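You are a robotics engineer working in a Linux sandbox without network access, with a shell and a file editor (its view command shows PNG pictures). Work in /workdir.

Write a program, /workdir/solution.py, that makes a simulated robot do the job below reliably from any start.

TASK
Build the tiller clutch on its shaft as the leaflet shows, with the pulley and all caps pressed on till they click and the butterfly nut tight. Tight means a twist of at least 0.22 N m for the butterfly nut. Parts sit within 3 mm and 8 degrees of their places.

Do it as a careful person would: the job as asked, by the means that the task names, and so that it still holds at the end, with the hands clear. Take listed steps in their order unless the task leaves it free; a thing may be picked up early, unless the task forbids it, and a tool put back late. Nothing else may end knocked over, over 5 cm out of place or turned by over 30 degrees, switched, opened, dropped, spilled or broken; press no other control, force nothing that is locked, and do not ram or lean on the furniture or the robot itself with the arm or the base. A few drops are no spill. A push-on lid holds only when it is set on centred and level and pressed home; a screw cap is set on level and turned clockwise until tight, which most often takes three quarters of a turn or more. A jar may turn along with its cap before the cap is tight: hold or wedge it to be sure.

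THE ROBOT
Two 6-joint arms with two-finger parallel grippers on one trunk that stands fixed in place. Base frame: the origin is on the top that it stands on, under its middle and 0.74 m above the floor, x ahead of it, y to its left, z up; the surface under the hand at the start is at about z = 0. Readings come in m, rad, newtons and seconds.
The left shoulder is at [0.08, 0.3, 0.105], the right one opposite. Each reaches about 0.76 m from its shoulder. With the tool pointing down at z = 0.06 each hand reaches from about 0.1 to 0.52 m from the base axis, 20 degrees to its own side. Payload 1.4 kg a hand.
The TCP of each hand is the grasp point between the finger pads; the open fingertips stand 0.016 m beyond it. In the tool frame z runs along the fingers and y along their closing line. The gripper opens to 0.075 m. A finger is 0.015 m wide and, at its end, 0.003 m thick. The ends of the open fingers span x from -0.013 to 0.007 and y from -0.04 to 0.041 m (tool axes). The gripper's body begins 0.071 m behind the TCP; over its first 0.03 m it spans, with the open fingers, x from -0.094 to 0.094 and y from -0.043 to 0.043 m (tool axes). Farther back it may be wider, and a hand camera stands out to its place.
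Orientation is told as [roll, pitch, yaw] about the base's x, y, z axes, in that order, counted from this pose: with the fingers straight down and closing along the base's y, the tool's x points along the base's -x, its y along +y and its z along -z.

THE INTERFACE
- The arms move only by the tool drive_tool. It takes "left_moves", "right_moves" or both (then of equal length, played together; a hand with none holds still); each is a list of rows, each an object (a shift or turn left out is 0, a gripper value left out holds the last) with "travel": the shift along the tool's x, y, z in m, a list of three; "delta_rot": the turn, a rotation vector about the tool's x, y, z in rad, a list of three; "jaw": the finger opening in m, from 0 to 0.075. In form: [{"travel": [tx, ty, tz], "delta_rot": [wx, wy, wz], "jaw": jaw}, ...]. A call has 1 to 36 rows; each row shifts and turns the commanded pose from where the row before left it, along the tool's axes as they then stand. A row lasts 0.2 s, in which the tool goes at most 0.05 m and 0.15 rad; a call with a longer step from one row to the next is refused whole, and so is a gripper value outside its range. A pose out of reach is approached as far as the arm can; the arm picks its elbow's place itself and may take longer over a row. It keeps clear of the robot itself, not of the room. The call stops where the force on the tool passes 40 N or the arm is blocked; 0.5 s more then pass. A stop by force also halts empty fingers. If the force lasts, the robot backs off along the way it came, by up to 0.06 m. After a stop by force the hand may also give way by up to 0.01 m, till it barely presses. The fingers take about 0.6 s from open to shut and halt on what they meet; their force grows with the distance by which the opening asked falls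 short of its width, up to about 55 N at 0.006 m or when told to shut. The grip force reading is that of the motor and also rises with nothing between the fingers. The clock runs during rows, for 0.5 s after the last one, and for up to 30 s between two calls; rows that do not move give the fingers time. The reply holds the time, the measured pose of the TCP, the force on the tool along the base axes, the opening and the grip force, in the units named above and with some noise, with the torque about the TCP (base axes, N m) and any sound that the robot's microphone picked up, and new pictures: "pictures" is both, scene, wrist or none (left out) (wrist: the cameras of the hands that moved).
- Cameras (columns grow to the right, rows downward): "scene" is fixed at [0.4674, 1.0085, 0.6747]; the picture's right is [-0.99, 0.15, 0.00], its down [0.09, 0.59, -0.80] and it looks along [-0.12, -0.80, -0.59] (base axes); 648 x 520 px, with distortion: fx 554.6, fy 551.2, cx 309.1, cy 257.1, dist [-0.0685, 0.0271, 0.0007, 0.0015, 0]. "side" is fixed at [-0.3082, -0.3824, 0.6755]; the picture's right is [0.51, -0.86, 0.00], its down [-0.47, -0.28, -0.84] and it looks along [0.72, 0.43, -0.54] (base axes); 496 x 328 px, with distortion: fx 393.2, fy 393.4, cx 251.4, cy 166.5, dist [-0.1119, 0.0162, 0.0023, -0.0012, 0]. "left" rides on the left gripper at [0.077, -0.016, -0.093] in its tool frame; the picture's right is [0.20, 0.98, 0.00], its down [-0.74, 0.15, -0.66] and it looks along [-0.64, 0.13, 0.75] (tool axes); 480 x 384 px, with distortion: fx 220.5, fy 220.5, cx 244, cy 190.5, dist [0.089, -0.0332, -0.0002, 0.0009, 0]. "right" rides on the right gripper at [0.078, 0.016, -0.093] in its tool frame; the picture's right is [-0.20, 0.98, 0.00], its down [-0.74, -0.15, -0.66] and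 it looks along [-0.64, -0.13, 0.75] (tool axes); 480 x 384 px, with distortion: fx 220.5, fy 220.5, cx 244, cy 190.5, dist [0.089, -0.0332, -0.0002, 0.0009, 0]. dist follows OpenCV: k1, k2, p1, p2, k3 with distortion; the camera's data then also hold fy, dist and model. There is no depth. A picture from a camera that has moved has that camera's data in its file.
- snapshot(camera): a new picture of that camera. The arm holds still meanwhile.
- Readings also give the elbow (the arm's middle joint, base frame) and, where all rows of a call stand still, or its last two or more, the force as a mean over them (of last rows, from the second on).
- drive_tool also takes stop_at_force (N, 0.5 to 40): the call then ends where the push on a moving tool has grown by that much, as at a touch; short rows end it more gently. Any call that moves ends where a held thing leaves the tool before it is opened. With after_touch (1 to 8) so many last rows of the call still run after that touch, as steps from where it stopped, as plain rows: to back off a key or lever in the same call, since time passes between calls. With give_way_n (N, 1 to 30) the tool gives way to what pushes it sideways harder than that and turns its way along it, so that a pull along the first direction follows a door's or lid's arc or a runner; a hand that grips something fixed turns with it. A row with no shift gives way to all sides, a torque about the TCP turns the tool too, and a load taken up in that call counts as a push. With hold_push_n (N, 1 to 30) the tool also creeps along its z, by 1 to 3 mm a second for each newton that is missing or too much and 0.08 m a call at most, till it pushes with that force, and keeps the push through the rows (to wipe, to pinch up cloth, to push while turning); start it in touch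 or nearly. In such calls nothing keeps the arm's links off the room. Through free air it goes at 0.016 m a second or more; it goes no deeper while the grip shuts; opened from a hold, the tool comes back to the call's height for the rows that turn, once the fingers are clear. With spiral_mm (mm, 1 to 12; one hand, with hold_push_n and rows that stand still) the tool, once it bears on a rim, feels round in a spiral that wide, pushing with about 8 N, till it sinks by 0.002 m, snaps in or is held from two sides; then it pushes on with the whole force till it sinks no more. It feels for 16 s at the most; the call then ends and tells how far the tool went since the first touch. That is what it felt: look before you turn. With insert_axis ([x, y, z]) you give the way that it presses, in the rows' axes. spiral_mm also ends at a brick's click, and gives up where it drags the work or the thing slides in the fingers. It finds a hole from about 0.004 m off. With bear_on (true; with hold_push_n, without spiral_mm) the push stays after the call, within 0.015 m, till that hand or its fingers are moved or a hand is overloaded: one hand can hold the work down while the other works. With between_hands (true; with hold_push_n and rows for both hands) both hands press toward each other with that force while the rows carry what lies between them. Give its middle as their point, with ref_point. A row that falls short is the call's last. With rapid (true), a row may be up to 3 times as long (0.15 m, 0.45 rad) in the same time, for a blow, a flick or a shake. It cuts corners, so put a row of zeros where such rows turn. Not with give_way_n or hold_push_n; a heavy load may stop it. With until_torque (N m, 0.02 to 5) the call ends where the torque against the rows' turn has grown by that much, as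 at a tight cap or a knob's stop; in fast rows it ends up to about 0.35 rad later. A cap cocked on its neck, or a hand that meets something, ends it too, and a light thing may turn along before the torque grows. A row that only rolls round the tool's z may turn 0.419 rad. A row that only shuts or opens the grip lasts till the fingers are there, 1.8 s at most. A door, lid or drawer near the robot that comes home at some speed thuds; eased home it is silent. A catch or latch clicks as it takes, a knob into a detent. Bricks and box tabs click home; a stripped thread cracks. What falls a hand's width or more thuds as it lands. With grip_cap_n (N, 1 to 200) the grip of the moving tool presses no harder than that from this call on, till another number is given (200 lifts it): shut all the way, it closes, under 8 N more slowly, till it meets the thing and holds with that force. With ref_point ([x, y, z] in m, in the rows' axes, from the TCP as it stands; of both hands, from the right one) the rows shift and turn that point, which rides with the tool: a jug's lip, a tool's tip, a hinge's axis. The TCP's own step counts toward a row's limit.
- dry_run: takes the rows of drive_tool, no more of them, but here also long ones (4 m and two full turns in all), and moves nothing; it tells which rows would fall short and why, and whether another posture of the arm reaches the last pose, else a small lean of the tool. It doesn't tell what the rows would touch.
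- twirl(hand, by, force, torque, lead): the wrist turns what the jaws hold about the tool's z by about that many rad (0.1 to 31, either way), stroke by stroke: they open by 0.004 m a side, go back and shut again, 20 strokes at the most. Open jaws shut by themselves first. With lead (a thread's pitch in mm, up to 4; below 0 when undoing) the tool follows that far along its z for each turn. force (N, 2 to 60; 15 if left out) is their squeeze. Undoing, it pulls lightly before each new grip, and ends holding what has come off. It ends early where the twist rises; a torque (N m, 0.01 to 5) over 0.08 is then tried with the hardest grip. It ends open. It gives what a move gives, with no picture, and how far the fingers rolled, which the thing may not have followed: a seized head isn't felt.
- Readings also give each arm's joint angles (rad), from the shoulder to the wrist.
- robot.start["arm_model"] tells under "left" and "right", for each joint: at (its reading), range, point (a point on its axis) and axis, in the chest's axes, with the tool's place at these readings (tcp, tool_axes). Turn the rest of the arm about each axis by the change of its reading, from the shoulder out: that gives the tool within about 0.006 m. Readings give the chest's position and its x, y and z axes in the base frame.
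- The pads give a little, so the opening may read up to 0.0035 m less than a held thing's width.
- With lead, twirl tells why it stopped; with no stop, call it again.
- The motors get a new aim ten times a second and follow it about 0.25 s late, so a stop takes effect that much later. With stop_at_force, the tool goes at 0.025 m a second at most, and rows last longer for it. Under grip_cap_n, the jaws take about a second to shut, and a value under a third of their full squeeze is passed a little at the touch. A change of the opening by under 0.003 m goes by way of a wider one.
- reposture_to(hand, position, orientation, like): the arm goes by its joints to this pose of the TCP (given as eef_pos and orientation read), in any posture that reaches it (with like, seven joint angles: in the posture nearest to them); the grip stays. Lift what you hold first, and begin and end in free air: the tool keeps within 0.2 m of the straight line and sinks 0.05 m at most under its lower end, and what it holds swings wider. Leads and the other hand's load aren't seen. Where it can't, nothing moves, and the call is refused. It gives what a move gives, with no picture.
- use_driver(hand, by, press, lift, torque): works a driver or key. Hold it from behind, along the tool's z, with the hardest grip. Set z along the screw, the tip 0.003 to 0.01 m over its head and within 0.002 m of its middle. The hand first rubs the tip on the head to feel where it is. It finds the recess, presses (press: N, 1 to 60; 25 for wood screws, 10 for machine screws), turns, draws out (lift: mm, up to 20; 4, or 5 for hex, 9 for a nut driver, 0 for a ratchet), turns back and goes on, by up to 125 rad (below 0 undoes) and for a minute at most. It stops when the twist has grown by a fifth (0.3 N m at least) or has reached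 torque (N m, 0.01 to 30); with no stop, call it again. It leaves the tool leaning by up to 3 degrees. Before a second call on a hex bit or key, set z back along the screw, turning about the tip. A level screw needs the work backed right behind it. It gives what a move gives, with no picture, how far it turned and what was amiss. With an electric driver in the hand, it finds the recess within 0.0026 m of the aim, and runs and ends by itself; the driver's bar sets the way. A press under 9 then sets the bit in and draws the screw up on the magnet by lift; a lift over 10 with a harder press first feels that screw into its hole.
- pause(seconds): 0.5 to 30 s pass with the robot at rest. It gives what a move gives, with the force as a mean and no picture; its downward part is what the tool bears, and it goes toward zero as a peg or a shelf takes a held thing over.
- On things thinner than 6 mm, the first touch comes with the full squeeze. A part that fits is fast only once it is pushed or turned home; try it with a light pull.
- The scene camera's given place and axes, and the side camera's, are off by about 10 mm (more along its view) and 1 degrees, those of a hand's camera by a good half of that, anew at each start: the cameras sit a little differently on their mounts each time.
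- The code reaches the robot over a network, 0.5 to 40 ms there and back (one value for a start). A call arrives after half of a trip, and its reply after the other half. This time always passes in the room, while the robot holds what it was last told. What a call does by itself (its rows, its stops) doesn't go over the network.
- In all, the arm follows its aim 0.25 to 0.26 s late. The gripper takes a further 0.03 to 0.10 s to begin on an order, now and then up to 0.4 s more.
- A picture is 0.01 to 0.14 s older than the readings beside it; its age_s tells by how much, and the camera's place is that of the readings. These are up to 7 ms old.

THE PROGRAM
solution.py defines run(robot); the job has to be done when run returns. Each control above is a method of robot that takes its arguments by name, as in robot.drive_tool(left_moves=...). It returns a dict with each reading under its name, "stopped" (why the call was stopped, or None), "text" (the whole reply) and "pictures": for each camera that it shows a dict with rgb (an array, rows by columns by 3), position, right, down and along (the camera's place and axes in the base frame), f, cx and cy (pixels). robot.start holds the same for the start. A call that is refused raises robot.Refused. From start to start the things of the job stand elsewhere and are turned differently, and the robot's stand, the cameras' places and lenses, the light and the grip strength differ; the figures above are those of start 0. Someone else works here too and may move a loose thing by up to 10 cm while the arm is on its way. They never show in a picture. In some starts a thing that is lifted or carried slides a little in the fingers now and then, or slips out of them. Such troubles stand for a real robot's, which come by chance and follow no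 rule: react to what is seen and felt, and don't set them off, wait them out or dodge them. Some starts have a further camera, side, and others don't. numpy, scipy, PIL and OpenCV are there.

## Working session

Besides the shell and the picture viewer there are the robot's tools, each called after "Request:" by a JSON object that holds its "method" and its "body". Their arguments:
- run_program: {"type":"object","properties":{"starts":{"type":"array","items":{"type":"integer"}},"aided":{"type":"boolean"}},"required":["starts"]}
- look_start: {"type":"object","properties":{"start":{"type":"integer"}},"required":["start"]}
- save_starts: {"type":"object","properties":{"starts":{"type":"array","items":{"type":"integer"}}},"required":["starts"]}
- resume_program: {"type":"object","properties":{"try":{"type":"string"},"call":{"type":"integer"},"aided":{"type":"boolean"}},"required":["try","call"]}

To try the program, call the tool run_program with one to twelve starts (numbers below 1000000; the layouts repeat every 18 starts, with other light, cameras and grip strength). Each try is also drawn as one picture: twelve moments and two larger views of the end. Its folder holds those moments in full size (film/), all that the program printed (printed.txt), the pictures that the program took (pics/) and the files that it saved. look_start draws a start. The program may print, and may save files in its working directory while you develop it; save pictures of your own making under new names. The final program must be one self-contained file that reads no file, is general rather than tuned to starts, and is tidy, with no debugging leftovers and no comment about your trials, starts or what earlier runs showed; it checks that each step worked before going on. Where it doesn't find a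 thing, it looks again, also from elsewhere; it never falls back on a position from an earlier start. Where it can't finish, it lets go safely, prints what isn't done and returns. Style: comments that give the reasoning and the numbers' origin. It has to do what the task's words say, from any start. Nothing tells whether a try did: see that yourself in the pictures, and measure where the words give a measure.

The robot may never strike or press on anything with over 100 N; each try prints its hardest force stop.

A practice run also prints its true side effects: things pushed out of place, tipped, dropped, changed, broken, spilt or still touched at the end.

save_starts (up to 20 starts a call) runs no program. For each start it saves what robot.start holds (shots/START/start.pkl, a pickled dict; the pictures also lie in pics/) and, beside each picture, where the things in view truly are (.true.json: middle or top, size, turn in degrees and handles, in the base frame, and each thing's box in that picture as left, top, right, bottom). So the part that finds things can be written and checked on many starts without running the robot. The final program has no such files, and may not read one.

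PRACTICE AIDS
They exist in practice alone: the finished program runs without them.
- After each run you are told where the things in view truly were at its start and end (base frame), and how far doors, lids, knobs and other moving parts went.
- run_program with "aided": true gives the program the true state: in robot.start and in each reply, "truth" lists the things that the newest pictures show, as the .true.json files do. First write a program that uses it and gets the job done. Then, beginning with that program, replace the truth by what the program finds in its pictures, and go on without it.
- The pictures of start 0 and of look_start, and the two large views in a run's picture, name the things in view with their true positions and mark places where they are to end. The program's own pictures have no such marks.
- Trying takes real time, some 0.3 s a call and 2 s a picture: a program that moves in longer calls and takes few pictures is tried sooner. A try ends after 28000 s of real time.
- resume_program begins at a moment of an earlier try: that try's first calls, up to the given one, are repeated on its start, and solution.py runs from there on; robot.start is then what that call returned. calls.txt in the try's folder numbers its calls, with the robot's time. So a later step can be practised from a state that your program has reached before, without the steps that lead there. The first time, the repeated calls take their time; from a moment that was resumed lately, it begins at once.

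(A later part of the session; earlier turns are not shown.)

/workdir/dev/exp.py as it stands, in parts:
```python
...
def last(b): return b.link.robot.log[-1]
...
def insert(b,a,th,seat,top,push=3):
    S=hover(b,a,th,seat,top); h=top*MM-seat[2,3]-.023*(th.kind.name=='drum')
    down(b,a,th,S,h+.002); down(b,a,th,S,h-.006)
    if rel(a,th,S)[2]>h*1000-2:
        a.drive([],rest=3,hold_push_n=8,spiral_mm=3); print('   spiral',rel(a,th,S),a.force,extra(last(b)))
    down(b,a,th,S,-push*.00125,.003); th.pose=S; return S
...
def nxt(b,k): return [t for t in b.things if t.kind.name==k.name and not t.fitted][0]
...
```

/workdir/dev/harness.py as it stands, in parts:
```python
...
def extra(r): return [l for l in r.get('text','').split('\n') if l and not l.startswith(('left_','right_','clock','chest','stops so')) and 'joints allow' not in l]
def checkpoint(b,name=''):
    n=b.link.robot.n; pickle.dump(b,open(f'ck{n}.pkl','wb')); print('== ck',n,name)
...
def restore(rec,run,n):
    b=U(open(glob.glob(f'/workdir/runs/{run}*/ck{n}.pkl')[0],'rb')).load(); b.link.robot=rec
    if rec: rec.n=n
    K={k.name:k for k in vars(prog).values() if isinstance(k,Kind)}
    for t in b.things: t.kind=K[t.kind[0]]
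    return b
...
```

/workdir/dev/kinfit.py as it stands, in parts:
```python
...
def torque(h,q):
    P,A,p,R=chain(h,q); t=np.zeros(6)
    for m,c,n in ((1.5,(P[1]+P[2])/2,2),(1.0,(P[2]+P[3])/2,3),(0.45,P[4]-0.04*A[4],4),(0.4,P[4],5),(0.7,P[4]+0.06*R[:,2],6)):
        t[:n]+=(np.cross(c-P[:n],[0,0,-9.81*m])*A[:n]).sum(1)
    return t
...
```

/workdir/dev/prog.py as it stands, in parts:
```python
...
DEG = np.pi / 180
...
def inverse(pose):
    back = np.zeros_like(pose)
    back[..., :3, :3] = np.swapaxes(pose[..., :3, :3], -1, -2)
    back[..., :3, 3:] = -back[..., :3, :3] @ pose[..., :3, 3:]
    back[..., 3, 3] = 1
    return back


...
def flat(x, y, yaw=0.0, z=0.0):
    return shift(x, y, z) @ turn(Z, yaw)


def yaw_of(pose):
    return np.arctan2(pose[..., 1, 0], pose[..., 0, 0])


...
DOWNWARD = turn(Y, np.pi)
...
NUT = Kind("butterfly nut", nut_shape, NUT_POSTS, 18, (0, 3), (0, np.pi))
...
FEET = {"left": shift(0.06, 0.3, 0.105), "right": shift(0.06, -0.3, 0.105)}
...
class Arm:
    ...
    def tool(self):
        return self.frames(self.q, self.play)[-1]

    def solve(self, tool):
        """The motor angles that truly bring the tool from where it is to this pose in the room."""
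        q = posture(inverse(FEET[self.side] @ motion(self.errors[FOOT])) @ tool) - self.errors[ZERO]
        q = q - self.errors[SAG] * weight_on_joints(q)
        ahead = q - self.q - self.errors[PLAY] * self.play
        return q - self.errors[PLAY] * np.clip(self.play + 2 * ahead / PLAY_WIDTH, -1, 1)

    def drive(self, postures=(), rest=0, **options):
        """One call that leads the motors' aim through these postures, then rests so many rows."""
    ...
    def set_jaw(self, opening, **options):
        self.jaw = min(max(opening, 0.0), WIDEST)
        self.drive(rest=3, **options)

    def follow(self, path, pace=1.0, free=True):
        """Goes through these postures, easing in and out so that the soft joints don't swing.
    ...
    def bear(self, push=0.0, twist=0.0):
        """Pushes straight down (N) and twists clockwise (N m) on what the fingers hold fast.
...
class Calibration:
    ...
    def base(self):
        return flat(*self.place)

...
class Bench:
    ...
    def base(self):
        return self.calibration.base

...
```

```bash
cd /workdir && cat src/50_finding.py src/60_room.py src/70_bench.py src/80_planning.py
```

```text
# --------------------------------------------------------------------------------------------
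# Finding things on the table.
# --------------------------------------------------------------------------------------------


def tints(view):
    """Log brightness, warmth (red over blue) and redness (red over green), against the table's.

    The table is the bluest large area of any picture, and its hue is even through shadows, so
    it takes out each camera's exposure and colour cast.
    """
    red, green, blue = np.moveaxis(np.log(cv2.GaussianBlur(np.float32(view.rgb), (0, 0), 0.7) + 8), 2, 0)
    tint = np.dstack([(red + green) / 2, red - blue, red - green])
    some = cv2.blur(tint, (7, 7))[::4, ::4][view.clear[::4, ::4] > 0]
    some = some[some[:, 0] >= min(np.log(55), some[:, 0].max())]
    return tint - np.median(some[some[:, 1] < np.percentile(some[:, 1], 3) + 0.12], 0)


def base_guesses(view):
    """The likeliest places of the base: a grey plate with table round it and a white label."""
    cell = 4 * MM
    x, y = np.meshgrid(np.arange(0, 0.9, cell), np.arange(-0.7, 0.7, cell), indexing="ij")
    pixels = view.pixels(np.eye(4), np.dstack([x, y, 0 * x + 8 * MM]))
    bright, warm, _ = np.moveaxis(sample(tints(view), pixels), 2, 0)
    seen = view.shows(pixels)
    table = seen & (warm < 0.1) & (bright > -0.7)
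    grey = seen & (warm > 0.1) & (warm < 0.6) & (bright > -0.9) & (bright < 0.2)
    white = seen & (warm > 0.1) & (bright > 0.15)
    steps = np.arange(-32, 33) * cell / MM
    yaws = np.arange(0, 360, 7.5) * DEG
    scores = []
    for yaw in yaws:
        ahead = steps[:, None] * np.cos(yaw) + steps * np.sin(yaw)
        aside = steps * np.cos(yaw) - steps[:, None] * np.sin(yaw)
        beyond = np.maximum(abs(ahead) - 70, abs(aside) - 75)
        label = (abs(ahead + 61) < 8) & (abs(aside) < 42)
        zones = ((table, abs(beyond - 10) < 7), (grey, (abs(beyond + 11) < 9) & ~label), (white, label))
        shares = [cv2.filter2D(np.float32(mask), -1, np.float32(zone) / zone.sum()) for mask, zone in zones]
        scores.append(shares[0] * shares[1] * (0.3 + shares[2]))
    scores = np.array(scores)
    for _ in range(2):
        k, i, j = np.unravel_index(scores.argmax(), scores.shape)
        if scores[k, i, j] > 0.05:
            yield flat(x[i, j], y[i, j], yaws[k])
        scores[:, np.hypot(x - x[i, j], y - y[i, j]) < 0.08] = 0


def seek_base(view, guess, doubt, shape=base_shape):
    """Fits the base where the guess may be some centimetres and degrees off."""
    poses = guess @ flat(*combinations(*[np.arange(-42, 43, 3) * MM] * 2, np.arange(-9, 10, 3) * DEG))
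    first = poses[view.scan(shape, poses, 2.5).argmax()]
    return view.fit(shape, guess, doubt, (8, 8, 6, 4, 3, 2, 2), first)


def find_base(view, aim):
    """The best fit of the base in a view, or None. The plate looks much alike from all four sides."""
    guesses = [guess @ turn(Z, quarter * np.pi / 2) for guess in base_guesses(view) for quarter in range(4)]
    doubts = [spread(0.012, aim, inverse(guess) @ view.pose) + spread([0.03, 0.03, 0], [0, 0, 0.2]) for guess in guesses]
    fits = [seek_base(view, guess, doubt) for guess, doubt in zip(guesses, doubts)]
    return max((fit for fit in fits if fit.count > 250), key=lambda fit: fit.score, default=None)


def find_leaflet(views, base):
    """The leaflet stands somewhere behind the base, facing it. Gives its pose and a score."""
    plain = [copy(view) for view in views]
    for view in plain:
        # Its print has many straight lines, so it is sought in a picture of paper and not paper.
        bright, warm, _ = np.moveaxis(tints(view), 2, 0)
        paper = np.float32(warm > 0.1) * np.clip(bright + 0.3, 0, 1) * 30
        view.colours = cv2.morphologyEx(paper, cv2.MORPH_CLOSE, np.ones((7, 7)))[..., None] * np.float32([1, 0, 0])
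    grid = combinations(np.arange(0.23, 0.37, 0.01), np.arange(-0.3, 0.301, 0.01), np.arange(-111, -68, 3) * DEG)
    poses = base @ flat(*grid)
    for blur, step in ((4.0, 3 * MM), (2.0, 1 * MM), (1.2, 0.0)):
        scores = sum(view.scan(leaflet_shape, poses, blur) for view in plain)
        best = poses[scores.argmax()]
        poses = best @ flat(*combinations(*np.outer([1, 1, 3], np.arange(-5, 6) * step)))
    return best, scores.max()
# --------------------------------------------------------------------------------------------
# Keeping clear. The arms are sets of balls; all else is boxes with rounded upright edges.
# --------------------------------------------------------------------------------------------

Solid = namedtuple("Solid", "pose half rounding")

# On free moves the soft arm strays up to 12 mm from its path.
TRAVEL_GAP = 0.02


def box(pose, xs, ys, zs):
    """A box between these limits (mm) in the frame pose."""
    limits = np.array([xs, ys, zs]) * MM
    return Solid(pose @ shift(*limits.mean(1)), np.ptp(limits, axis=1) / 2, 0.0)


def cylinder(pose, x, y, radius, low, high):
    return box(pose, (x, x), (y, y), (low, high))._replace(rounding=radius * MM)


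def distance_to(solid, points):
    beyond = abs(carry(inverse(solid.pose), points)) - solid.half
    sideways = length(np.maximum(beyond[:, :2], 0)) + np.minimum(beyond[:, :2].max(1), 0) - solid.rounding
    beyond = np.c_[sideways, beyond[:, Z]]
    return length(np.maximum(beyond, 0)) + np.minimum(beyond.max(1), 0)


def mast_solids():
    """The mast that leans back between the arms."""
    return [
        cylinder(np.eye(4), 0, 0, 52, 0, 35),
        cylinder(np.eye(4), 0, 0, 42, 0, 90),
        cylinder(shift(z=0.07) @ turn(Y, -MAST_LEAN), 0, 0, 28, 0, 700),
    ]


MAST_LEAN = 17 * DEG


def slab(top):
    """The table, and all over it up to this height (mm)."""
    return box(np.eye(4), (-2000, 2000), (-2000, 2000), (-1000, top))


def foot_solids(arm):
    """An arm's foot and its plate, as large as the robot's own guard against itself takes them."""
    return [cylinder(FEET[arm.side], 0, 0, 60, -105, 15), box(FEET[arm.side], (-42, 42), (-103, 103), (-105, -52))]


def bench_solids(base):
    """The wall and its lamp. The base is bolted to the bench, so they are measured from it."""
    lamp = base @ shift(0.25, -0.33, 0.4) @ turn(Y, -62 * DEG)
    return [
        box(base, (440, 1500), (-2000, 2000), (0, 2000)),
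        cylinder(lamp, 0, 0, 100, -30, 10),
        box(base, (260, 440), (-420, -240), (305, 470)),
    ]


def leaflet_solids(leaflet):
    return [
        box(leaflet @ SHEET, (-213, 213), (-3, SHEET_HEIGHT + 3), (-10, 3)),
        box(leaflet, (-210, 210), (-97, 97), (0, 8)),
    ]


def link_balls(arm, opening):
    """For each link, balls (x, y, z, radius) that cover it with some 5 mm to spare.

    The fingers get nothing to spare, since they have to go close to things.
    """
    upper = [(0, 0, z, 46) for z in (20, 70, 120, 170, 220)] + [(0, 0, 264, 54)]
    fore = [(-35, 0, 30, 50)] + [(-60, 0, z, 42) for z in (65, 100, 135, 170, 205)]
    wrist = [(0, 0, 0, 49), (0, 0, 37, 40), (-50, 0, 45, 38), (-68, 0, 74, 46)]
    hand = [(0, 0, z, 35) for z in (0, 28, 56)]
    side = np.sign(arm.mount[Y, 3])
    tool = [(x, y, -76, 18) for x in (-82, -58, -33, -8) for y in (-33, -11, 11, 33)]
    tool += [(x, side * (6 + x / 8), -114, 14) for x in (0, 22, 44, 66)] + [(89, side * 18, -107, 23)]
    sections = finger_corners(opening, np.array([14.4, 10, 5, 0, -7, -14, -22, -31, -42, -55]))[0] / MM
    for (front, inner, z), (_, outer, _), (back, _, _), _ in sections:
        radius = (outer - inner) / 2
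        for x in np.linspace(front - radius, back + radius, 2 + int((front - back) / max(12, 3 * radius))):
            tool += [(x, sign * (inner + radius), z, radius) for sign in (1, -1)]
    return [np.array(balls) * MM for balls in (upper, fore, wrist, hand, tool)]


# Where the balls of the tool and of its fingers begin, in the list of all.
TOOL_BALLS, FINGER_BALLS = 19, 40


def balls_at(arm, q, opening, load=()):
    """The centres (posture, ball, xyz) and radii of an arm's balls; load is points in the tool's frame."""
    balls = link_balls(arm, opening)
    balls[-1] = np.r_[balls[-1], np.c_[np.reshape(load, (-1, 3)), np.zeros(len(load))]]
    centres = [carry(frame, own[:, :3]) for frame, own in zip(arm.frames(np.reshape(q, (-1, 6))), balls)]
    return np.concatenate(centres, 1), np.concatenate(balls)[:, 3]


def gaps(arm, q, solids, opening, load=(), enough=0.04, alone=False):
    """How far each ball stays from the solids and, unless alone, the other arm, up to enough."""
    centres, radii = balls_at(arm, q, opening, load)
    points, sizes = centres.reshape(-1, 3), np.tile(radii, len(centres))
    gap = np.full(len(points), enough)
    other = next(one for one in arm.link.arms if one is not arm)
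    for solid in solids + foot_solids(other):
        reach = abs(solid.pose[:3, :3]) @ (solid.half + [solid.rounding, solid.rounding, 0]) + enough
        near = np.arange(len(points))
        for axis in (Z, Y, X):
            near = near[abs(points[near, axis] - solid.pose[axis, 3]) < reach[axis] + sizes[near]]
        gap[near] = np.minimum(gap[near], distance_to(solid, points[near]) - sizes[near])
    others, other_radii = balls_at(other, other.q, other.opening)
    near = np.flatnonzero(((points > others.min(1) - 0.15) & (points < others.max(1) + 0.15)).all(1))
    for size in () if alone else (0.025, 0.055):
        tree = cKDTree(others[0][(other_radii > 0.025) == (size > 0.025)])
        gap[near] = np.minimum(gap[near], tree.query(points[near], distance_upper_bound=0.15)[0] - size - sizes[near])
    gap = gap.reshape(centres.shape[:2])
    # The hand must also keep off its own upper arm and the foot under it.
    hand = centres[:, 16:]
    foot = np.min([distance_to(solid, hand.reshape(-1, 3)) for solid in foot_solids(arm)], 0).reshape(hand.shape[:2])
    axis = centres[:, 5:6] - centres[:, :1]
    share = np.clip(((hand - centres[:, :1]) * axis).sum(-1) / np.square(axis).sum(-1), 0, 1)
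    upper = length(hand - centres[:, :1] - share[..., None] * axis) - radii[0]
    gap[:, 16:] = np.minimum(gap[:, 16:], np.minimum(foot, upper) - radii[16:])
    return gap


def route(arm, goal, solids, load=(), margin=TRAVEL_GAP):
    """Postures that lead clear of everything to the goal: the shortest way through a random net.

    Where an end lies closer to something than the margin, the way has to lead away from it.
    """
    opening = max(arm.opening, arm.jaw)
    ends = np.array([arm.q, goal])
    end_gaps = gaps(arm, ends, solids, opening, load)

    def clear(q):
        need = end_gaps - 2 * MM + 0.03 * abs(q[:, None] - ends).max(-1, keepdims=True)
        return (gaps(arm, q, solids, opening, load) >= np.minimum(margin, need.min(1))).all(1)

    if clear(densely(ends, 0.03)).all():
        return ends[1:]
    random = np.random.default_rng(0)
    for count, scatter in ((60, 0.25), (120, 0.6)):
        share = np.clip(random.uniform(-0.4, 1.4, (count, 1)), 0, 1)
        nodes = ends[0] + share * (ends[1] - ends[0])
        nodes[:, 1:5] += random.uniform(0, 1, (count, 1)) ** 2 * (TUCKED - nodes)[:, 1:5]
        nodes += random.normal(size=nodes.shape) * random.uniform(0, scatter, (count, 1))
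        lifted = arm.solve(shift(z=np.array([[0.02], [0.05], [0.09]])) @ arm.frames(ends)[-1]).reshape(-1, 6)
        nodes = np.r_[lifted, nodes]
        nodes = nodes[leeway(nodes) > 0.03]
        nodes = np.r_[ends, nodes[clear(nodes) & (nodes[:, 2] < 2.9) & (nodes[:, 2] > 0.5)]]
        cost, proven = length((nodes[:, None] - nodes) * JOINT_COSTS) + 0.05, set()
        while np.isfinite((found := dijkstra(cost, indices=1, return_predecessors=True))[0][0]):
            path = [0]
            while path[-1] != 1:
                path.append(found[1][path[-1]])
            for a, b in zip(path, path[1:]):
                if (a, b) not in proven and not clear(densely(nodes[[a, b]], 0.03)).all():
                    cost[a, b] = cost[b, a] = np.inf
                    break
                proven.add((a, b))
            else:
                return nodes[path[1:]]
    if margin > TRAVEL_GAP / 2:
        return route(arm, goal, solids, load, margin / 2)
    raise Setback(f"the {arm.side} arm finds no clear way")


# Drawn in and up: the hand passes over the leaflet, and stays within 0.25 m of the arm's foot.
TUCKED = np.array([0, -0.55, 1.55, 1.4, 0, 0])
JOINT_COSTS = np.array([1, 1, 0.8, 0.6, 0.5, 0.4])
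# --------------------------------------------------------------------------------------------
# What is known of the bench, and the looking that keeps it up to date.
# --------------------------------------------------------------------------------------------


class Bench:
    def __init__(self, robot):
        self.link = Link(robot)
        self.arms = self.link.arms
        self.random = np.random.default_rng(1)
        self.calibration = self.leaflet = None
        self.fixed_cameras = {}
        self.things = []

    @property
    def base(self):
        return self.calibration.base

    def solids(self, but=None, close=False):
        """All there is to keep clear of. Unless close, that takes in parts that weren't seen yet."""
        solids = mast_solids() + ([] if close else [slab(35)])
        if self.calibration:
            solids += bench_solids(self.base) + [box(self.base, (-70, 70), (-75, 75), (0, 12))]
            solids += [cylinder(self.base, *post) for post in (BASE_POSTS if close else [(0, 0, 43, 0, 65), (0, 0, 8, 0, SHAFT_TOP)])]
        if self.leaflet is not None:
            solids += leaflet_solids(self.leaflet)
        for thing in self.things:
            if thing is not but and thing.pose is not None:
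                solids += [cylinder(thing.pose, *post) for post in thing.kind.posts]
        return solids

    def on_table(self, points, margin=0.0):
        """Whether points lie over the bench, which is 0.85 m by 1.3 m with the base in its middle."""
        return (abs(carry(inverse(self.base), points)[..., :2]) < np.array([0.42, 0.65]) - margin).all(-1)

    def free_seats(self, step):
        """All poses in the room that the next part of a step may end in."""
        taken = [thing.pose @ shift(step.kind.tips[0] * MM) for thing in self.things if thing.fitted and thing.kind == step.kind]
        seats = self.base @ step.seats
        seats = seats[[all(apart(seat, pose) > 0.01 for pose in taken) for seat in seats @ shift(step.kind.tips[0] * MM)]]
        return seats if step.kind == SHOE else (seats[:, None] @ turn(Z, ROUND)).reshape(-1, 4, 4)

    def travel(self, arm, goal, held=None, margin=TRAVEL_GAP):
        load = held.load() if held else ()
        arm.follow(route(arm, goal, self.solids(but=held), load, margin))

    def park(self, arm, margin=TRAVEL_GAP):
        """Tucks an arm away, turned from the other arm as far as there is room."""
        outward = np.sign(FEET[arm.side][Y, 3])
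        options = TUCKED + np.outer(np.arange(-0.2, 1.25, 0.1), [outward, 0, 0, 0, 0, 0])
        room = gaps(arm, options, self.solids(), 0.075, enough=0.06)[:, 1:].min(1)
        goal = options[np.argmax(room - 0.01 * abs(options[:, 0] - 0.6 * outward))]
        if abs(goal - arm.q).max() > 0.15:
            self.travel(arm, goal, margin=margin)

    def viewpoints(self, arm, point, nearest, farthest, margin, count=120):
        """Random postures whose camera has the point in the half of its picture without fingers."""
        draw = partial(self.random.uniform, size=4000)
        tools = hand_at(draw(-np.pi, np.pi), draw(-0.4, 0.7), draw(-0.6, 0.6))
        distance = nearest + (farthest - nearest) * draw(0, 1) ** 2
        sight = unit(np.c_[draw(-0.3, 0.3), draw(-0.5, -0.35), np.ones(4000)]) * distance[:, None]
        tools[:, :3, 3] = point - carry(tools @ arm.eye, sight[:, None])[:, 0]
        rise = unit((tools @ arm.eye)[:, :3, 3] - point)[:, Z]
        q = arm.solve(tools)
        q = q[(leeway(q) > 0.1) & (q[:, 2] > 0.6) & (rise > 0.5)][: 3 * count]
        if len(q):
            q = q[gaps(arm, q, self.solids(), 0.075, enough=margin)[:, 2:].min(1) >= margin][:count]
        return q

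    def get_bearings(self):
        pictures = self.link.robot.start["pictures"]
        for arm in self.arms:
            if arm.see_own_fingers(pictures[arm.side]) < 0.45:
                raise Setback(f"the {arm.side} camera doesn't show its fingers")
        views = {name: View(picture) for name, picture in pictures.items() if name not in FEET}
        fits = {name: find_base(view, 1 * DEG) for name, view in views.items()}
        fits = {name: fit for name, fit in fits.items() if fit and fit.score > 0.4}
        self.calibration = Calibration(self.arms, max(fits.values(), key=lambda fit: fit.score).pose)
        for name, fit in fits.items():
            view = views[name]
            doubt = spread(0.01, 0.6 * DEG, inverse(self.base) @ view.pose)
            view.pose = self.base @ inverse(view.fit(base_shape, self.base, doubt, first=fit.pose).pose) @ view.pose
        self.leaflet, score = find_leaflet([views[name] for name in fits], self.base)
        print("leaflet", score, {name: fit.score for name, fit in fits.items()})
        for arm in self.arms:
            self.park(arm, 0.035)
        for arm in self.arms:
            self.calibrate(arm)
            self.park(arm)

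    def calibrate(self, arm, views=8):
        """Looks at the base from the postures about which the least is known."""
        seen = 0
        for _ in range(2 * views):
            q = self.viewpoints(arm, self.base[:3, 3] + [0, 0, 0.035], 0.19, 0.45, 0.05 if seen < 2 else 0.03)
            poses, gain = self.calibration.predict(arm, q, np.zeros(6))
            columns = self.calibration.columns(arm)
            far = length(poses[:, :3, 3])[:, None] / 0.2
            gain = gain / np.where(np.arange(6) < 3, 0.4 * MM * far**2, 0.12 * DEG * far)[..., None]
            news = np.linalg.slogdet(np.eye(6) + gain @ self.calibration.doubt[np.ix_(columns, columns)] @ np.swapaxes(gain, 1, 2))[1]
            try:
                self.travel(arm, q[news.argmax()], margin=0.035 if seen < 2 else TRAVEL_GAP)
            except Setback as setback:
                print(setback)
                continue
            view = arm.look()
            doubt = 4 * self.calibration.doubt_in(view) + spread(3 * MM, 0.5 * DEG)
            fit = seek_base(view, self.base, doubt)
            print(round(fit.score, 2), end=" ")
            if fit.score > 0.42 and fit.count > 250:
                self.calibration.add(view, fit)
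                seen += 1
            if seen == views:
                return
        raise Setback(f"the {arm.side} hand's camera can't make out the base")
# --------------------------------------------------------------------------------------------
# Choosing grips. The farther out, the more the hand has to be tipped to reach; a part keeps that
# tip in the fingers, so the grip has to suit both the place where it lies and its seat.
# --------------------------------------------------------------------------------------------

# The hand comes down on a part from this high, and opens this much wider than the part.
APPROACH = 0.045
SPARE = 0.014
# A grip that makes the part be put down and taken anew counts as this much strain.
DETOUR = 6.0


def opening_for(kind, spare=SPARE):
    return min(kind.width * MM + spare, WIDEST)


def strain(arm, tools, solids, opening, rise):
    """How awkward tool poses and the way straight up from them are; infinite where impossible."""
    flat_tools = tools.reshape(-1, 4, 4)
    q = arm.solve(shift(z=rise * np.array([[0], [0.4], [1]])) @ flat_tools)
    room = np.minimum(leeway(q), np.nan_to_num(q[..., 2] - STRAIGHT_ELBOW) / 2).min(0)
    able = room > 0.025
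    q = q[:, able]
    gap = gaps(arm, q, solids, opening, enough=0.015, alone=True)
    gap = gap.reshape(3, -1, gap.shape[1]).min(0)
    centres, radii = balls_at(arm, q[0], opening)
    body = np.minimum(gap, centres[..., Z] - radii)[:, :FINGER_BALLS].min(1) + 3 * MM
    fingers = gap[:, FINGER_BALLS:].min(1)
    closeness = 5 * MM / np.maximum(body, 1e-6) + 7 * MM / np.maximum(fingers, 1e-6)
    lean = np.pi - lean_of(flat_tools[able])
    cost = np.full(len(flat_tools), np.inf)
    cost[able] = np.where(closeness < 8, closeness, np.inf) + 0.08 / room[able] + 0.1 * abs(q[0, :, 5]) + 2 * lean**2
    return cost.reshape(tools.shape[:-2])


def table_strain(bench, arm, thing, poses, grasps):
    tools = poses[..., None, :, :] @ grasps
    return strain(arm, tools, bench.solids(thing, close=True), opening_for(thing.kind), APPROACH)


def seat_strain(bench, arm, thing, step, seats, grasps):
    # The fingertips are meant to end next to the part below, so the last 5 mm aren't looked at.
    tools = (shift(z=5 * MM) @ seats)[..., None, :, :] @ grasps
    return strain(arm, tools, bench.solids(thing, close=True), opening_for(thing.kind, SPARE / 2), step.rise + HOVER - 5 * MM)


def choose_grasp(bench, step, things):
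    """The strain, part, arm and tool pose in the part's frame of the easiest way to do a step."""
    grasps, turns = grasps_of(step.kind), turn(Z, np.array(step.kind.alike))
    options = []
    for arm in bench.arms:
        onward = np.minimum(seat_strain(bench, arm, things[0], step, bench.free_seats(step), grasps).min(0), DETOUR)
        for thing in things:
            cost = table_strain(bench, arm, thing, thing.pose @ turns, grasps) + onward
            way, grasp = np.unravel_index(cost.argmin(), cost.shape)
            options.append((cost.min(), thing, arm, turns[way] @ grasps[grasp]))
    return min(options, key=lambda option: option[0])


def choose_spot(bench, arm, thing, step):
    """A pose on the table for a held part, from where it is easy to take it on to its seat."""
    spots = flat(*combinations(np.arange(0.14, 0.55, 0.04), np.arange(-0.6, 0.61, 0.04)))
    others = bench.solids(thing, close=True)
    room = np.min([distance_to(solid, spots[:, :3, 3] + [0, 0, 5 * MM]) for solid in others], 0)
    reach = np.sort([abs(apart(spots, foot) - 0.36) for foot in FEET.values()], 0)
    rank = reach[0] + 0.5 * reach[1] - 4 * np.minimum(room, 0.11) + 9 * ~bench.on_table(spots[:, :3, 3], 0.1)
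    spots = spots[np.argsort(rank)[:20], None] @ turn(Z, ROUND[::2]) @ shift(-thing.kind.tips[0] * MM)
    grasps, onward = grasps_of(thing.kind), []
    for taker in bench.arms:
        seating = np.minimum(seat_strain(bench, taker, thing, step, bench.free_seats(step), grasps).min(0), 50)
        good = np.argsort(seating)[:3]
        onward.append((table_strain(bench, taker, thing, spots, grasps[good]) + seating[good]).min(-1))
    onward = np.minimum(np.min(onward, 0), 100)
    if len(thing.kind.alike) > 2:
        onward = onward.min(1, keepdims=True)
    cost = table_strain(bench, arm, thing, spots, inverse(thing.grip))[..., 0] + onward
    return cost.min(), spots[np.unravel_index(cost.argmin(), cost.shape)]
```

```bash
cd /workdir && cat dev/build.py dev/dv.py dev/harness.py dev/exp.py dev/plan_test.py; echo ------; cat solution.py; ls runs | tail -30
```

```text
import glob,sys
def build(out='/workdir/dev/prog.py'):
    s='\n\n\n'.join(open(f).read().strip('\n') for f in sorted(glob.glob('/workdir/src/*.py')))+'\n'
    open(out,'w').write(s); return s
if __name__=='__main__': build(*sys.argv[1:])
import sys; sys.path.insert(0,'/workdir/dev')
import build
if "solution" not in " ".join(f.filename for f in __import__("traceback").extract_stack()): build.build()
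from prog import *
import prog, pickle, json, glob, time
np.set_printoptions(precision=2,suppress=True,linewidth=190)
K6=np.r_[[1000]*3,[1/DEG]*3]
def start(s): return pickle.load(open(f'/workdir/shots/{s}/start.pkl','rb'))
def truth(s):
    T={}
    for f in glob.glob(f'/workdir/shots/{s}/pics/*.true.json'):
        for t in json.load(open(f))['things']: T[t['name'],tuple(t['centre'])]=t
    return list(T.values())
def log(n,s='*'): return pickle.load(open(sorted(glob.glob(f'/workdir/runs/{n:03d}_start{s}/log.pkl'))[0],'rb'))
def grid(ims,n,name='a'):
    h=max(i.shape[0] for i in ims); w=max(i.shape[1] for i in ims)
    ims=[np.pad(i if i.ndim==3 else np.dstack([i]*3),((0,h-i.shape[0]),(0,w-i.shape[1]),(0,0))) for i in ims]
    while len(ims)%n: ims.append(ims[0]*0)
    cv2.imwrite(f'/workdir/view/{name}.png',np.vstack([np.hstack(ims[i:i+n]) for i in range(0,len(ims),n)])[:,:,::-1])
def crop(v,items,size=240,pad=1.25,text='',flip=True,box=None):
    U=[v.pixels(p,v.edges(s,p)[:,:3]) for s,p in items]
    u=np.clip(U[0],0,v.rgb.shape[1::-1]) if box is None else box; c=(u.min(0)+u.max(0))/2; k=max(12,np.ptp(u,axis=0).max())*pad/size*(-1 if flip else 1)
    im=cv2.warpAffine(v.rgb,np.array([[k,0,c[0]-k*size/2],[0,k,c[1]-k*size/2]]),(size,size),flags=cv2.INTER_CUBIC|cv2.WARP_INVERSE_MAP)
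    for uv,col in zip(U,[(0,255,0),(255,0,255),(0,255,255),(255,255,255)]):
        if len(uv):
          for a in (uv[v.shows(uv)]-c)/k+size/2: cv2.circle(im,tuple(np.round(a*8).astype(int).tolist()),4,col,-1,cv2.LINE_AA,3)
    cv2.putText(im,text,(2,12),0,.4,(0,0,0),3); cv2.putText(im,text,(2,12),0,.4,(255,255,255),1)
    return im
def plot(series,w=1200,h=200,name='a',x=None):
    ims=[]
    for S in series:
        S=np.asarray(S,float).reshape(len(S),-1); im=np.full((h,w,3),255,np.uint8); lo,hi=np.nanmin(S),np.nanmax(S)+1e-9; st=10**np.floor(np.log10((hi-lo)/3)); st*=5 if (hi-lo)/st>16 else 2 if (hi-lo)/st>8 else 1
        fy=lambda v:h-8-(v-lo)/(hi-lo)*(h-16); xs=40+np.arange(len(S))*(w-50)/len(S)
        for v in np.arange(np.ceil(lo/st),hi/st)*st: cv2.line(im,(0,int(fy(v))),(w,int(fy(v))),(215,)*3); cv2.putText(im,f'{v:.4g}',(0,int(fy(v))+3),0,.35,(0,0,0))
        for i in range(0,len(S),10): cv2.line(im,(int(xs[i]),0),(int(xs[i]),h),(215,)*3); cv2.putText(im,str(i if x is None else x[i]),(int(xs[i]),h-1),0,.3,(0,0,0))
        for c,col in zip(S.T,[(255,0,0),(0,160,0),(0,0,255),(220,160,0),(200,0,200),(0,180,180)]):
            P=np.int32(np.c_[xs,fy(c)]); cv2.polylines(im,[P],False,col,1,cv2.LINE_AA); [cv2.circle(im,tuple(p.tolist()),2,col,-1) for p in P]
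        im[0]=0; ims.append(im)
    grid(ims,1,name)
from dv import *
import traceback
class Rec:
    def __init__(s,robot,n0=0):
        s._r=robot; s.start=robot.start; s.Refused=robot.Refused; s.log=[dict(robot.start,name='start',args={},tag='')]; s.tag=''; s.n=n0; s.t={}
    def __getattr__(s,name):
        if name.startswith('_'): raise AttributeError(name)
        def f(**k):
            t=time.time(); s.n+=1
            try: r=getattr(s._r,name)(**k)
            except s.Refused as e: s.log.append(dict(name=name,args=k,tag=s.tag,refused=str(e),n=s.n)); raise
            a=s.t.setdefault(name,[0,0]); a[0]+=1; a[1]+=time.time()-t
            s.log.append(dict(r,name=name,args=k,tag=s.tag,n=s.n)); return r
        return f
    def __reduce__(s): return (type(None),())
    def save(s): pickle.dump(s.log,open('log.pkl','wb')); print({k:(a,round(b)) for k,(a,b) in s.t.items()},'cpu',round(time.process_time()))
def extra(r): return [l for l in r.get('text','').split('\n') if l and not l.startswith(('left_','right_','clock','chest','stops so')) and 'joints allow' not in l]
def checkpoint(b,name=''):
    n=b.link.robot.n; pickle.dump(b,open(f'ck{n}.pkl','wb')); print('== ck',n,name)
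class Old(tuple):
    def __new__(c,*a): return tuple.__new__(c,a)
class U(pickle.Unpickler):
    def find_class(s,m,n):
        if n=='Kind': return Old
        try: return super().find_class(m,n)
        except AttributeError: return print
def restore(rec,run,n):
    b=U(open(glob.glob(f'/workdir/runs/{run}*/ck{n}.pkl')[0],'rb')).load(); b.link.robot=rec
    if rec: rec.n=n
    K={k.name:k for k in vars(prog).values() if isinstance(k,Kind)}
    for t in b.things: t.kind=K[t.kind[0]]
    return b
def guarded(f):
    def run(robot):
        rec=Rec(robot)
        try: f(rec)
        except Exception: print(traceback.format_exc()[-900:])
        rec.save()
    return run
class Sim:
    """kinematic stand-in for offline tests"""
    Refused=KeyError
    def __init__(s,st): s.start=st
def track(L,side):
    a=[x for x in Link(Sim(L[0])).arms if x.side==side][0]; C=a.told.copy(); O=[]
    for i,r in enumerate(L):
        rows=r['args'].get(side+'_moves') if 'args' in r else None
        if rows:
            for w in rows: C=C@motion(w.get('travel',[0]*3)+w.get('delta_rot',[0]*3))
            a.read(r); J=between(a.told_tool(a.q),a.told_tool(a.q+1e-6*np.eye(6)))/1e-6; R=a.told[:3,:3]
            O.append(np.r_[a.q,posture(inverse(FEET[side])@C),-J@np.r_[a.force@R,a.torque@R],i])
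    return np.array(O)
from harness import *
KN={'clutch shoe':SHOE,'pin cap':PIN_CAP,'thrust washer':THRUST_WASHER,'bearing sleeve':SLEEVE,'clutch drum':DRUM,'belt pulley':PULLEY,'top washer':TOP_WASHER,'butterfly nut':NUT,'thread cap':THREAD_CAP,'washer peg board':BOARD}
F11=flat(.3044,.0496); IM=[]
def tpose(b,t): return b.base@inverse(F11)@flat(*t['centre'][:2],t['yaw']*DEG,.021 if t['name'].endswith('washer') else 0)@shift(-.0307*('shoe' in t['name']))
def load_truth(b):
    b.things=[Thing(KN[t['name']],tpose(b,t)) for t in truth(11) if t['name'] in KN]
def last(b): return b.link.robot.log[-1]
def tr(b,th):
    T=[t for t in last(b)['truth'] if KN.get(t['name'],BOARD).name==th.kind.name]; t=min(T,key=lambda t:apart(tpose(b,t),th.pose)+.01*abs(between(tpose(b,t),th.pose)[5])*(th.kind.name=='shoe'),default=None)
    return t and (carry(inverse(F11),[t['centre']])[0]*1000,t['yaw'],t.get('tilt'))
def best(b,a,tools,th,opening,up,cost=0):
    q=a.solve(np.array([tools,shift(z=up)@tools])); ok=np.flatnonzero(leeway(q).min(0)>.03)
    g=gaps(a,q[:,ok],b.solids(but=th,close=True),opening).min(1).reshape(2,-1).min(0)
    c=(cost+abs(q[0,:,5])*.3)[ok]-np.minimum(g,.008)*300; return tools[ok[c.argmin()]],g[c.argmin()]
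def see(b,a,th,wide=.02):
    v=a.look(); k=th.kind; G=th.pose@flat(*combinations(*[np.arange(-wide,wide+1e-6,.001)]*2))
    f=v.fit(k.shape,th.pose,spread([.02,.02,.0007],[.004,.004,.1 if k.name=='shoe' else 1e-4]),(3,2,2),G[v.scan(k.shape,G).argmax()]); IM.append(crop(v,[(k.shape,f.pose)],200,text=f'{f.score:.2f}')); th.pose=f.pose; return f
def inhand(a,th,v):
    k=th.kind; f=v.fit(k.shape,a.tool@th.grip,spread([.003,.0005,.0007],[.01,.03,.02 if k.name=='shoe' else 1e-4],inverse(th.grip)@shift(z=.011)),(3,2,2)); g=inverse(a.tool)@f.pose
    IM.append(crop(v,[(k.shape,f.pose)],200,2.2 if k.width<25 else 1.3,text=f'{f.score:.2f}')); d=(g[:3,3]-th.grip[:3,3])*1000; th.grip=g; return d
def pick(b,a,th,pitch=0,heads=None):
    k=th.kind; H=np.array(heads or k.alike)
    T,g=best(b,a,th.pose@turn(Z,H)@grasps_of(k,[pitch])[0],th,min(.075,k.width*MM+.016),.05); a.jaw=.075
    b.travel(a,a.solve(shift(z=.045)@T)); old=th.pose
    for t in last(b)['truth']:
        if t['name']=='clutch drum' and k.name=='drum' and apart(tpose(b,t),th.pose)>.01: th.pose=tpose(b,t); return pick(b,a,th,pitch)
    see(b,a,th); th.pose=flat(*th.pose[:2,3],yaw_of(th.pose),th.pose[2,3]); T=th.pose@inverse(old)@T
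    a.jaw=min(.075,k.width*MM+.016); a.slide(shift(z=.02)@T); a.slide(T,.2); e=between(T,a.tool)*K6
    p=th.pose; see(b,a,th,.003); d=between(p,th.pose)[:3]*1000; t0=a.tool
    a.set_jaw(0); th.grip=inverse(a.tool)@th.pose; th.grip[1,3]=0 if k.name!='shoe' else th.grip[1,3]; o=a.opening
    a.slide(shift(z=.04)@T); print(k.name,'gap',round(g*1000,1),'at',e[:3],'2nd look',d,'open',o,a.opening,last(b)[a.side+'_grip_force'],'inhand',inhand(a,th,a.look()),extra(last(b)))
def hover(b,a,th,seat,top):
    k=th.kind; H=np.arange(0,6.28,.1) if k.name!='shoe' else np.zeros(1); up=(top+8)*MM-seat[2,3]; S=b.base@seat
    T,g=best(b,a,S@turn(Z,H)@inverse(th.grip),th,k.width*MM+.006,up+.005); S=T@th.grip
    b.travel(a,a.solve(shift(z=up+.005)@T),th); a.slide(shift(z=up)@T,.2)
    v=a.look(); d=inhand(a,th,v); th.pose=a.tool@th.grip; posts=[]
    for t in b.things:
        for x,y,r,lo,hi in t.kind.posts: c=carry(inverse(b.base)@t.pose,np.array([[x,y,lo]])*MM)[0]/MM; posts.append((c[0],c[1],r+1.5,c[2],c[2]+hi-lo))
    sh=partial(base_shape,posts=posts); f=v.fit(sh,b.base,b.calibration.doubt_in(v)*4,(3,2,2)); IM.append(crop(v,[(sh,f.pose)],200,1,text=f'{f.score:.2f}')); S2=f.pose@inverse(b.base)@S
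    print('  hover gap',round(g*1000,1),'slid',d,'base',(S2-S)[:3,3]*1000,round(f.score,2),f.count); return S2
def rel(a,th,S): return (inverse(S)@a.tool@th.grip@shift(.027*(th.kind.name=='shoe')))[:3,3]*1000-[27*(th.kind.name=='shoe'),0,0]
def down(b,a,th,S,z,step=.002):
    """slow straight command to z above the seat"""
    T=shift(z=z)@S@inverse(th.grip); a.drive(a.told_tool(a.solve(line(a.tool,T,step),a.play))); print('   down',round(z*1000),rel(a,th,S),a.force,extra(last(b)))
def insert(b,a,th,seat,top,push=3):
    S=hover(b,a,th,seat,top); h=top*MM-seat[2,3]-.023*(th.kind.name=='drum')
    down(b,a,th,S,h+.002); down(b,a,th,S,h-.006)
    if rel(a,th,S)[2]>h*1000-2:
        a.drive([],rest=3,hold_push_n=8,spiral_mm=3); print('   spiral',rel(a,th,S),a.force,extra(last(b)))
    down(b,a,th,S,-push*.00125,.003); th.pose=S; return S
def release(b,a,th):
    a.set_jaw(th.kind.width*MM+.008); T=a.tool; a.slide(shift(z=.03 if th.kind.name in('shoe','pin cap') else max(.012,.145-T[2,3]))@T); th.grip=None; th.fitted=True
    v=a.look(); IM.append(crop(v,[(th.kind.shape,th.pose)],200,2.5 if th.kind.width<25 else 1.4)); print('  truth',tr(b,th)); grid(IM[-30:],6)
def nxt(b,k): return [t for t in b.things if t.kind.name==k.name and not t.fitted][0]
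def press(b,a,th,S,n=9):
    for k in range(n):
        a.drive(line(a.told,shift(z=-.005)@a.told,.003)); print('   press',rel(a,th,S),a.force,extra(last(b)))
        if extra(last(b)): break
    a.drive(line(a.told,shift(z=.005*(k+1))@a.told,.01)); print('   unload',rel(a,th,S),a.force)
from harness import *
KN={'clutch shoe':SHOE,'pin cap':PIN_CAP,'thrust washer':THRUST_WASHER,'bearing sleeve':SLEEVE,'clutch drum':DRUM,'belt pulley':PULLEY,'top washer':TOP_WASHER,'butterfly nut':NUT,'thread cap':THREAD_CAP,'washer peg board':BOARD}
B=pickle.load(open('/workdir/dev/B.pkl','rb'))
class C: pass
def tp(t): return flat(*t['centre'][:2],t['yaw']*DEG,.021 if t['name'].endswith('washer') else 0)@shift(-.0307*('shoe' in t['name']))
def bench(s):
    b=Bench(Sim(start(s))); b.calibration=C(); b.calibration.base=B[s]; T=truth(s)
    b.leaflet=next((tp(t) for t in T if 'leaflet' in t['name']),B[s]@flat(.3,0,-np.pi/2))
    b.things=[Thing(KN[t['name']],tp(t)) for t in T if t['name'] in KN]; return b
if __name__=='__main__':
  for s in map(int,sys.argv[1:]):
    b=bench(s); o=[]; t0=time.time()
    for step in STEPS:
        for _ in step.seats:
            loose=[t for t in b.things if t.kind==step.kind and not t.fitted]; txt=step.kind.name.split()[0][:4]
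            for k in range(3 if loose else 0):
                c,th,a,g=choose_grasp(b,step,loose); txt+=f' {a.side[0]}{np.pi-lean_of(g):.1f}'
                if not np.isfinite(c): txt+=' NOPICK'; break
                th.grip=inverse(g); S=b.free_seats(step); cs=seat_strain(b,a,th,step,S,g)[:,0]; txt+=f'({c-min(cs.min(),DETOUR):.1f}+{cs.min():.1f})'
                if cs.min()<(DETOUR if k==0 else 99): th.pose=S[cs.argmin()]; th.fitted=True; break
                c,th.pose=choose_spot(b,a,th,step); txt+=f'>{c:.0f}>'; loose=[th]
            if not loose: th=Thing(step.kind,None); b.things.append(th)
            if not th.fitted: th.pose=b.free_seats(step)[0]; th.fitted=True; txt+=' FAIL'*bool(loose)
            o.append(txt)
    print(s,round(time.time()-t0),' | '.join(o),flush=True)
------
import sys; sys.path.insert(0,'/workdir/dev')
from exp import *
def nt(b): return [(t['centre'][2],t['yaw'],t['tilt']) for t in last(b)['truth'] if t['name'] in('butterfly nut','belt pulley')]
@guarded
def run(rec):
    b=restore(rec,'028',415); l,r=b.arms; a=l; th=nxt(b,NUT)
    rad=np.arctan2(*(b.base-FEET['left'])[1::-1,3]); head=yaw_of(inverse(th.grip)@DOWNWARD)
    at=lambda z,h: flat(*b.base[:2,3],rad+h-head,z)@inverse(th.grip)
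    hd=lambda: (yaw_of(a.tool@DOWNWARD)-rad)/DEG
    z=.1075
    for k in range(22):
        a.bear(); a.set_jaw(.054); z-=.0005; a.follow(a.solve(at(z,np.linspace(hd()*DEG,1.15,20))),1); a.set_jaw(0,grip_cap_n=20); a.drive(rest=2); o=a.opening,nt(b)[-1][1]
        st=a.drive(a.solve(at(z-.001,np.linspace(1.15,-1.15,24)[1:]))+a.bias,until_torque=.15); print(k,o,round(hd()),a.opening,a.force,a.torque[2],extra(last(b)),nt(b))
        if st: break
        checkpoint(b)
    a.bear(); a.set_jaw(0,grip_cap_n=200); checkpoint(b)
    for t in (.1,.2,.3,.3,.4,.4,.5,.5,.7,.7,1,1,1.5,2):
        a.bear(0,t); print(t,round(hd(),1),a.opening,a.force,a.torque[2],extra(last(b)),nt(b))
        if t==.5: checkpoint(b)
012_start29
013_start29
014_start29
015_start29
016_start29
017_start29
018_start29
019_start29
020_start29
021_start29
022_start29
023_start29
024_start29
025_start29
026_start36
026_start37
026_start38
026_start40
026_start42
026_start43
026_start44
026_start46
026_start48
026_start50
026_start51
026_start52
027_start29
028_start29
029_start29
030_start29
```

```bash
cd /workdir && cat runs/030_start29/printed.txt | grep -v '== ck' | cut -c1-220; ls runs/030_start29; tail -5 runs/030_start29/calls.txt | cut -c1-200
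```

```text
0 (0.0171, -130.0) -65 0.0171 [-2.   0.3  0.5] 0.03 [] [(0.081, 30.0, 0), (0.118, 100.0, 0)]
1 (0.0386, 100.0) -66 0.0385 [-0.2 -0.2 -0.4] 0.08 [] [(0.081, 30.0, 0), (0.118, -32.0, 0)]
2 (0.017, -4.0) -66 0.0168 [-0.8  0.1 -0.7] 0.06 [] [(0.081, 30.0, 0), (0.117, -128.0, 0)]
3 (0.017, -132.0) -65 0.017 [-2.5  1.6 -0.1] 0.05 [] [(0.081, 30.0, 0), (0.117, 97.0, 0)]
4 (0.0383, 97.0) -65 0.0382 [-2.8  0.   0.6] 0.09 [] [(0.081, 30.0, 0), (0.116, -35.0, 0)]
5 (0.017, -4.0) -66 0.0168 [-2.1  0.1 -0.7] 0.04 [] [(0.081, 30.0, 0), (0.116, -127.0, 0)]
6 (0.017, -132.0) -66 0.017 [-1.8  1.2  0.2] 0.02 [] [(0.081, 30.0, 0), (0.115, 97.0, 0)]
7 (0.0384, 97.0) -65 0.0383 [-0.7 -0.5 -0.5] 0.06 [] [(0.081, 30.0, 0), (0.115, -35.0, 0)]
8 (0.0171, -5.0) -66 0.0168 [-1.2  0.7  0.4] 0.04 [] [(0.081, 30.0, 0), (0.114, -127.0, 0)]
9 (0.017, -131.0) -66 0.017 [-2.4  0.4  0.4] 0.04 [] [(0.081, 30.0, 0), (0.114, 97.0, 0)]
10 (0.0382, 96.0) -65 0.038 [-2.2 -0.4 -1.9] 0.07 [] [(0.081, 30.0, 0), (0.113, -36.0, 0)]
11 (0.0169, -1.0) -66 0.0168 [-0.8 -0.5  0.2] 0.02 [] [(0.081, 30.0, 0), (0.113, -127.0, 0)]
12 (0.0171, -131.0) -66 0.0171 [-2.5  1.1 -0.6] 0.06 [] [(0.081, 30.0, 0), (0.112, 98.0, 0)]
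13 (0.0383, 97.0) -66 0.0382 [-1.5 -0.1 -1. ] 0.06 [] [(0.081, 30.0, 0), (0.112, -35.0, 0)]
14 (0.0171, -6.0) -65 0.0168 [-0.2 -0.3  0.1] 0.03 [] [(0.081, 30.0, 0), (0.111, -127.0, 0)]
15 (0.0171, -130.0) -65 0.0171 [-1.8 -0.6  0. ] 0.03 [] [(0.081, 30.0, 0), (0.111, 98.0, 0)]
16 (0.0384, 98.0) -38 0.0377 [ 0.9 -1.3  1.3] -0.06 ['stopped in row 20 (left hand): the torque grew by the amount asked; the commanded pose is now the measured one'] [(0.081, 29.0, 0), (0.11, -11.0, 0)]
0.1 -37.3 0.0371 [-3.16  1.45 -0.02] 0.08 [] [(0.081, 29.0, 0), (0.11, -11.0, 0)]
0.2 -37.5 0.0371 [-2.55  1.29  0.31] 0.11 [] [(0.081, 29.0, 0), (0.11, -11.0, 0)]
0.3 -37.7 0.0371 [-1.99  0.99  0.15] 0.08 [] [(0.081, 29.0, 0), (0.11, -11.0, 0)]
0.3 -38.0 0.0371 [-2.71  1.61  0.25] 0.07 [] [(0.081, 29.0, 0), (0.11, -12.0, 0)]
0.4 -38.3 0.037 [-1.41  1.4   0.06] 0.08 [] [(0.081, 29.0, 0), (0.11, -12.0, 0)]
0.4 -38.7 0.037 [-1.07  1.19  0.09] 0.12 [] [(0.081, 29.0, 0), (0.11, -13.0, 0)]
0.5 -39.6 0.037 [-1.91  1.39  0.06] 0.12 [] [(0.081, 28.0, 0), (0.11, -14.0, 0)]
0.5 -40.4 0.037 [-1.75  1.2  -0.11] 0.12 [] [(0.081, 28.0, 0), (0.11, -15.0, 0)]
0.7 -42.3 0.037 [-2.13  1.48  0.11] 0.13 [] [(0.081, 28.0, 0), (0.11, -17.0, 0)]
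0.7 -44.1 0.037 [-2.26  1.94  0.06] 0.08 [] [(0.081, 28.0, 0), (0.11, -19.0, 0)]
1 -47.5 0.0369 [-0.35  1.26 -0.11] 0.13 [] [(0.081, 27.0, 0), (0.11, -22.0, 0)]
1 -50.7 0.0369 [ 0.11  1.56 -0.21] 0.12 [] [(0.081, 27.0, 0), (0.11, -25.0, 0)]
1.5 -56.5 0.0369 [1.04 1.26 0.17] 0.16 [] [(0.081, 26.0, 0), (0.11, -31.0, 0)]
2 -65.3 0.0369 [1.   1.58 0.47] 0.18 [] [(0.081, 25.0, 0), (0.11, -40.0, 0)]
{'drive_tool': (118, 307)} cpu 1
calls.txt
ck421.pkl
ck427.pkl
ck433.pkl
ck439.pkl
ck445.pkl
ck451.pkl
ck457.pkl
ck463.pkl
ck469.pkl
ck475.pkl
ck481.pkl
ck487.pkl
ck493.pkl
ck499.pkl
ck505.pkl
ck511.pkl
ck519.pkl
ck526.pkl
ck527.pkl
film
film.png
log.pkl
printed.txt
solution.py
529 887.2 s drive_tool
530 889.1 s drive_tool
531 890.8 s drive_tool
532 893.1 s drive_tool
533 895.9 s drive_tool
```

View /workdir/start0/pics/000_scene.png

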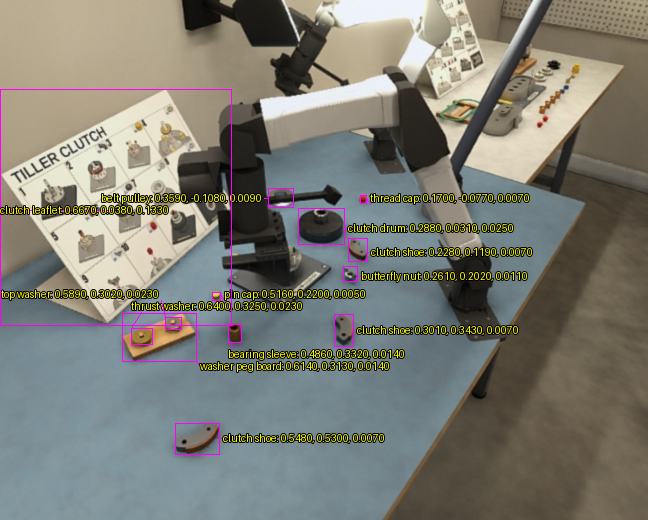

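```bash
cd /workdir && python3 dev/build.py && cat > solution.py <<'EOF'
import sys; sys.path.insert(0,'/workdir/dev')
from exp import *
def nt(b): return [(t['centre'][2],t['yaw']) for t in last(b)['truth'] if t['name'] in('butterfly nut','belt pulley','top washer')]
@guarded
def run(rec):
    b=restore(rec,'030',519); l,r=b.arms; a=l; th=nxt(b,NUT)
    rad=np.arctan2(*(b.base-FEET['left'])[1::-1,3]); head=yaw_of(inverse(th.grip)@DOWNWARD)
    at=lambda z,h: flat(*b.base[:2,3],rad+h-head,z)@inverse(th.grip)
    hd=lambda: (yaw_of(a.tool@DOWNWARD)-rad)/DEG
    z=.099
    for k in range(4):
        a.bear(); a.set_jaw(.054); print('released',nt(b)); a.follow(a.solve(at(z,np.linspace(hd()*DEG,1.15,20))),1); checkpoint(b); a.set_jaw(0,grip_cap_n=200); a.drive(rest=2); print(a.opening,nt(b))
        H=np.linspace(1.15,-1.15,25)[1:]
        for h in H.reshape(-1,2):
            st=a.drive(a.solve(at(z-.001,h))+a.bias); print(k,round(h[-1]/DEG),round(hd(),1),a.opening,a.force,a.torque,extra(last(b)),nt(b))
            if st or abs(a.torque[2])>1.3 or last(b).get('heard'): return
EOF
```

```text
(no output)
```

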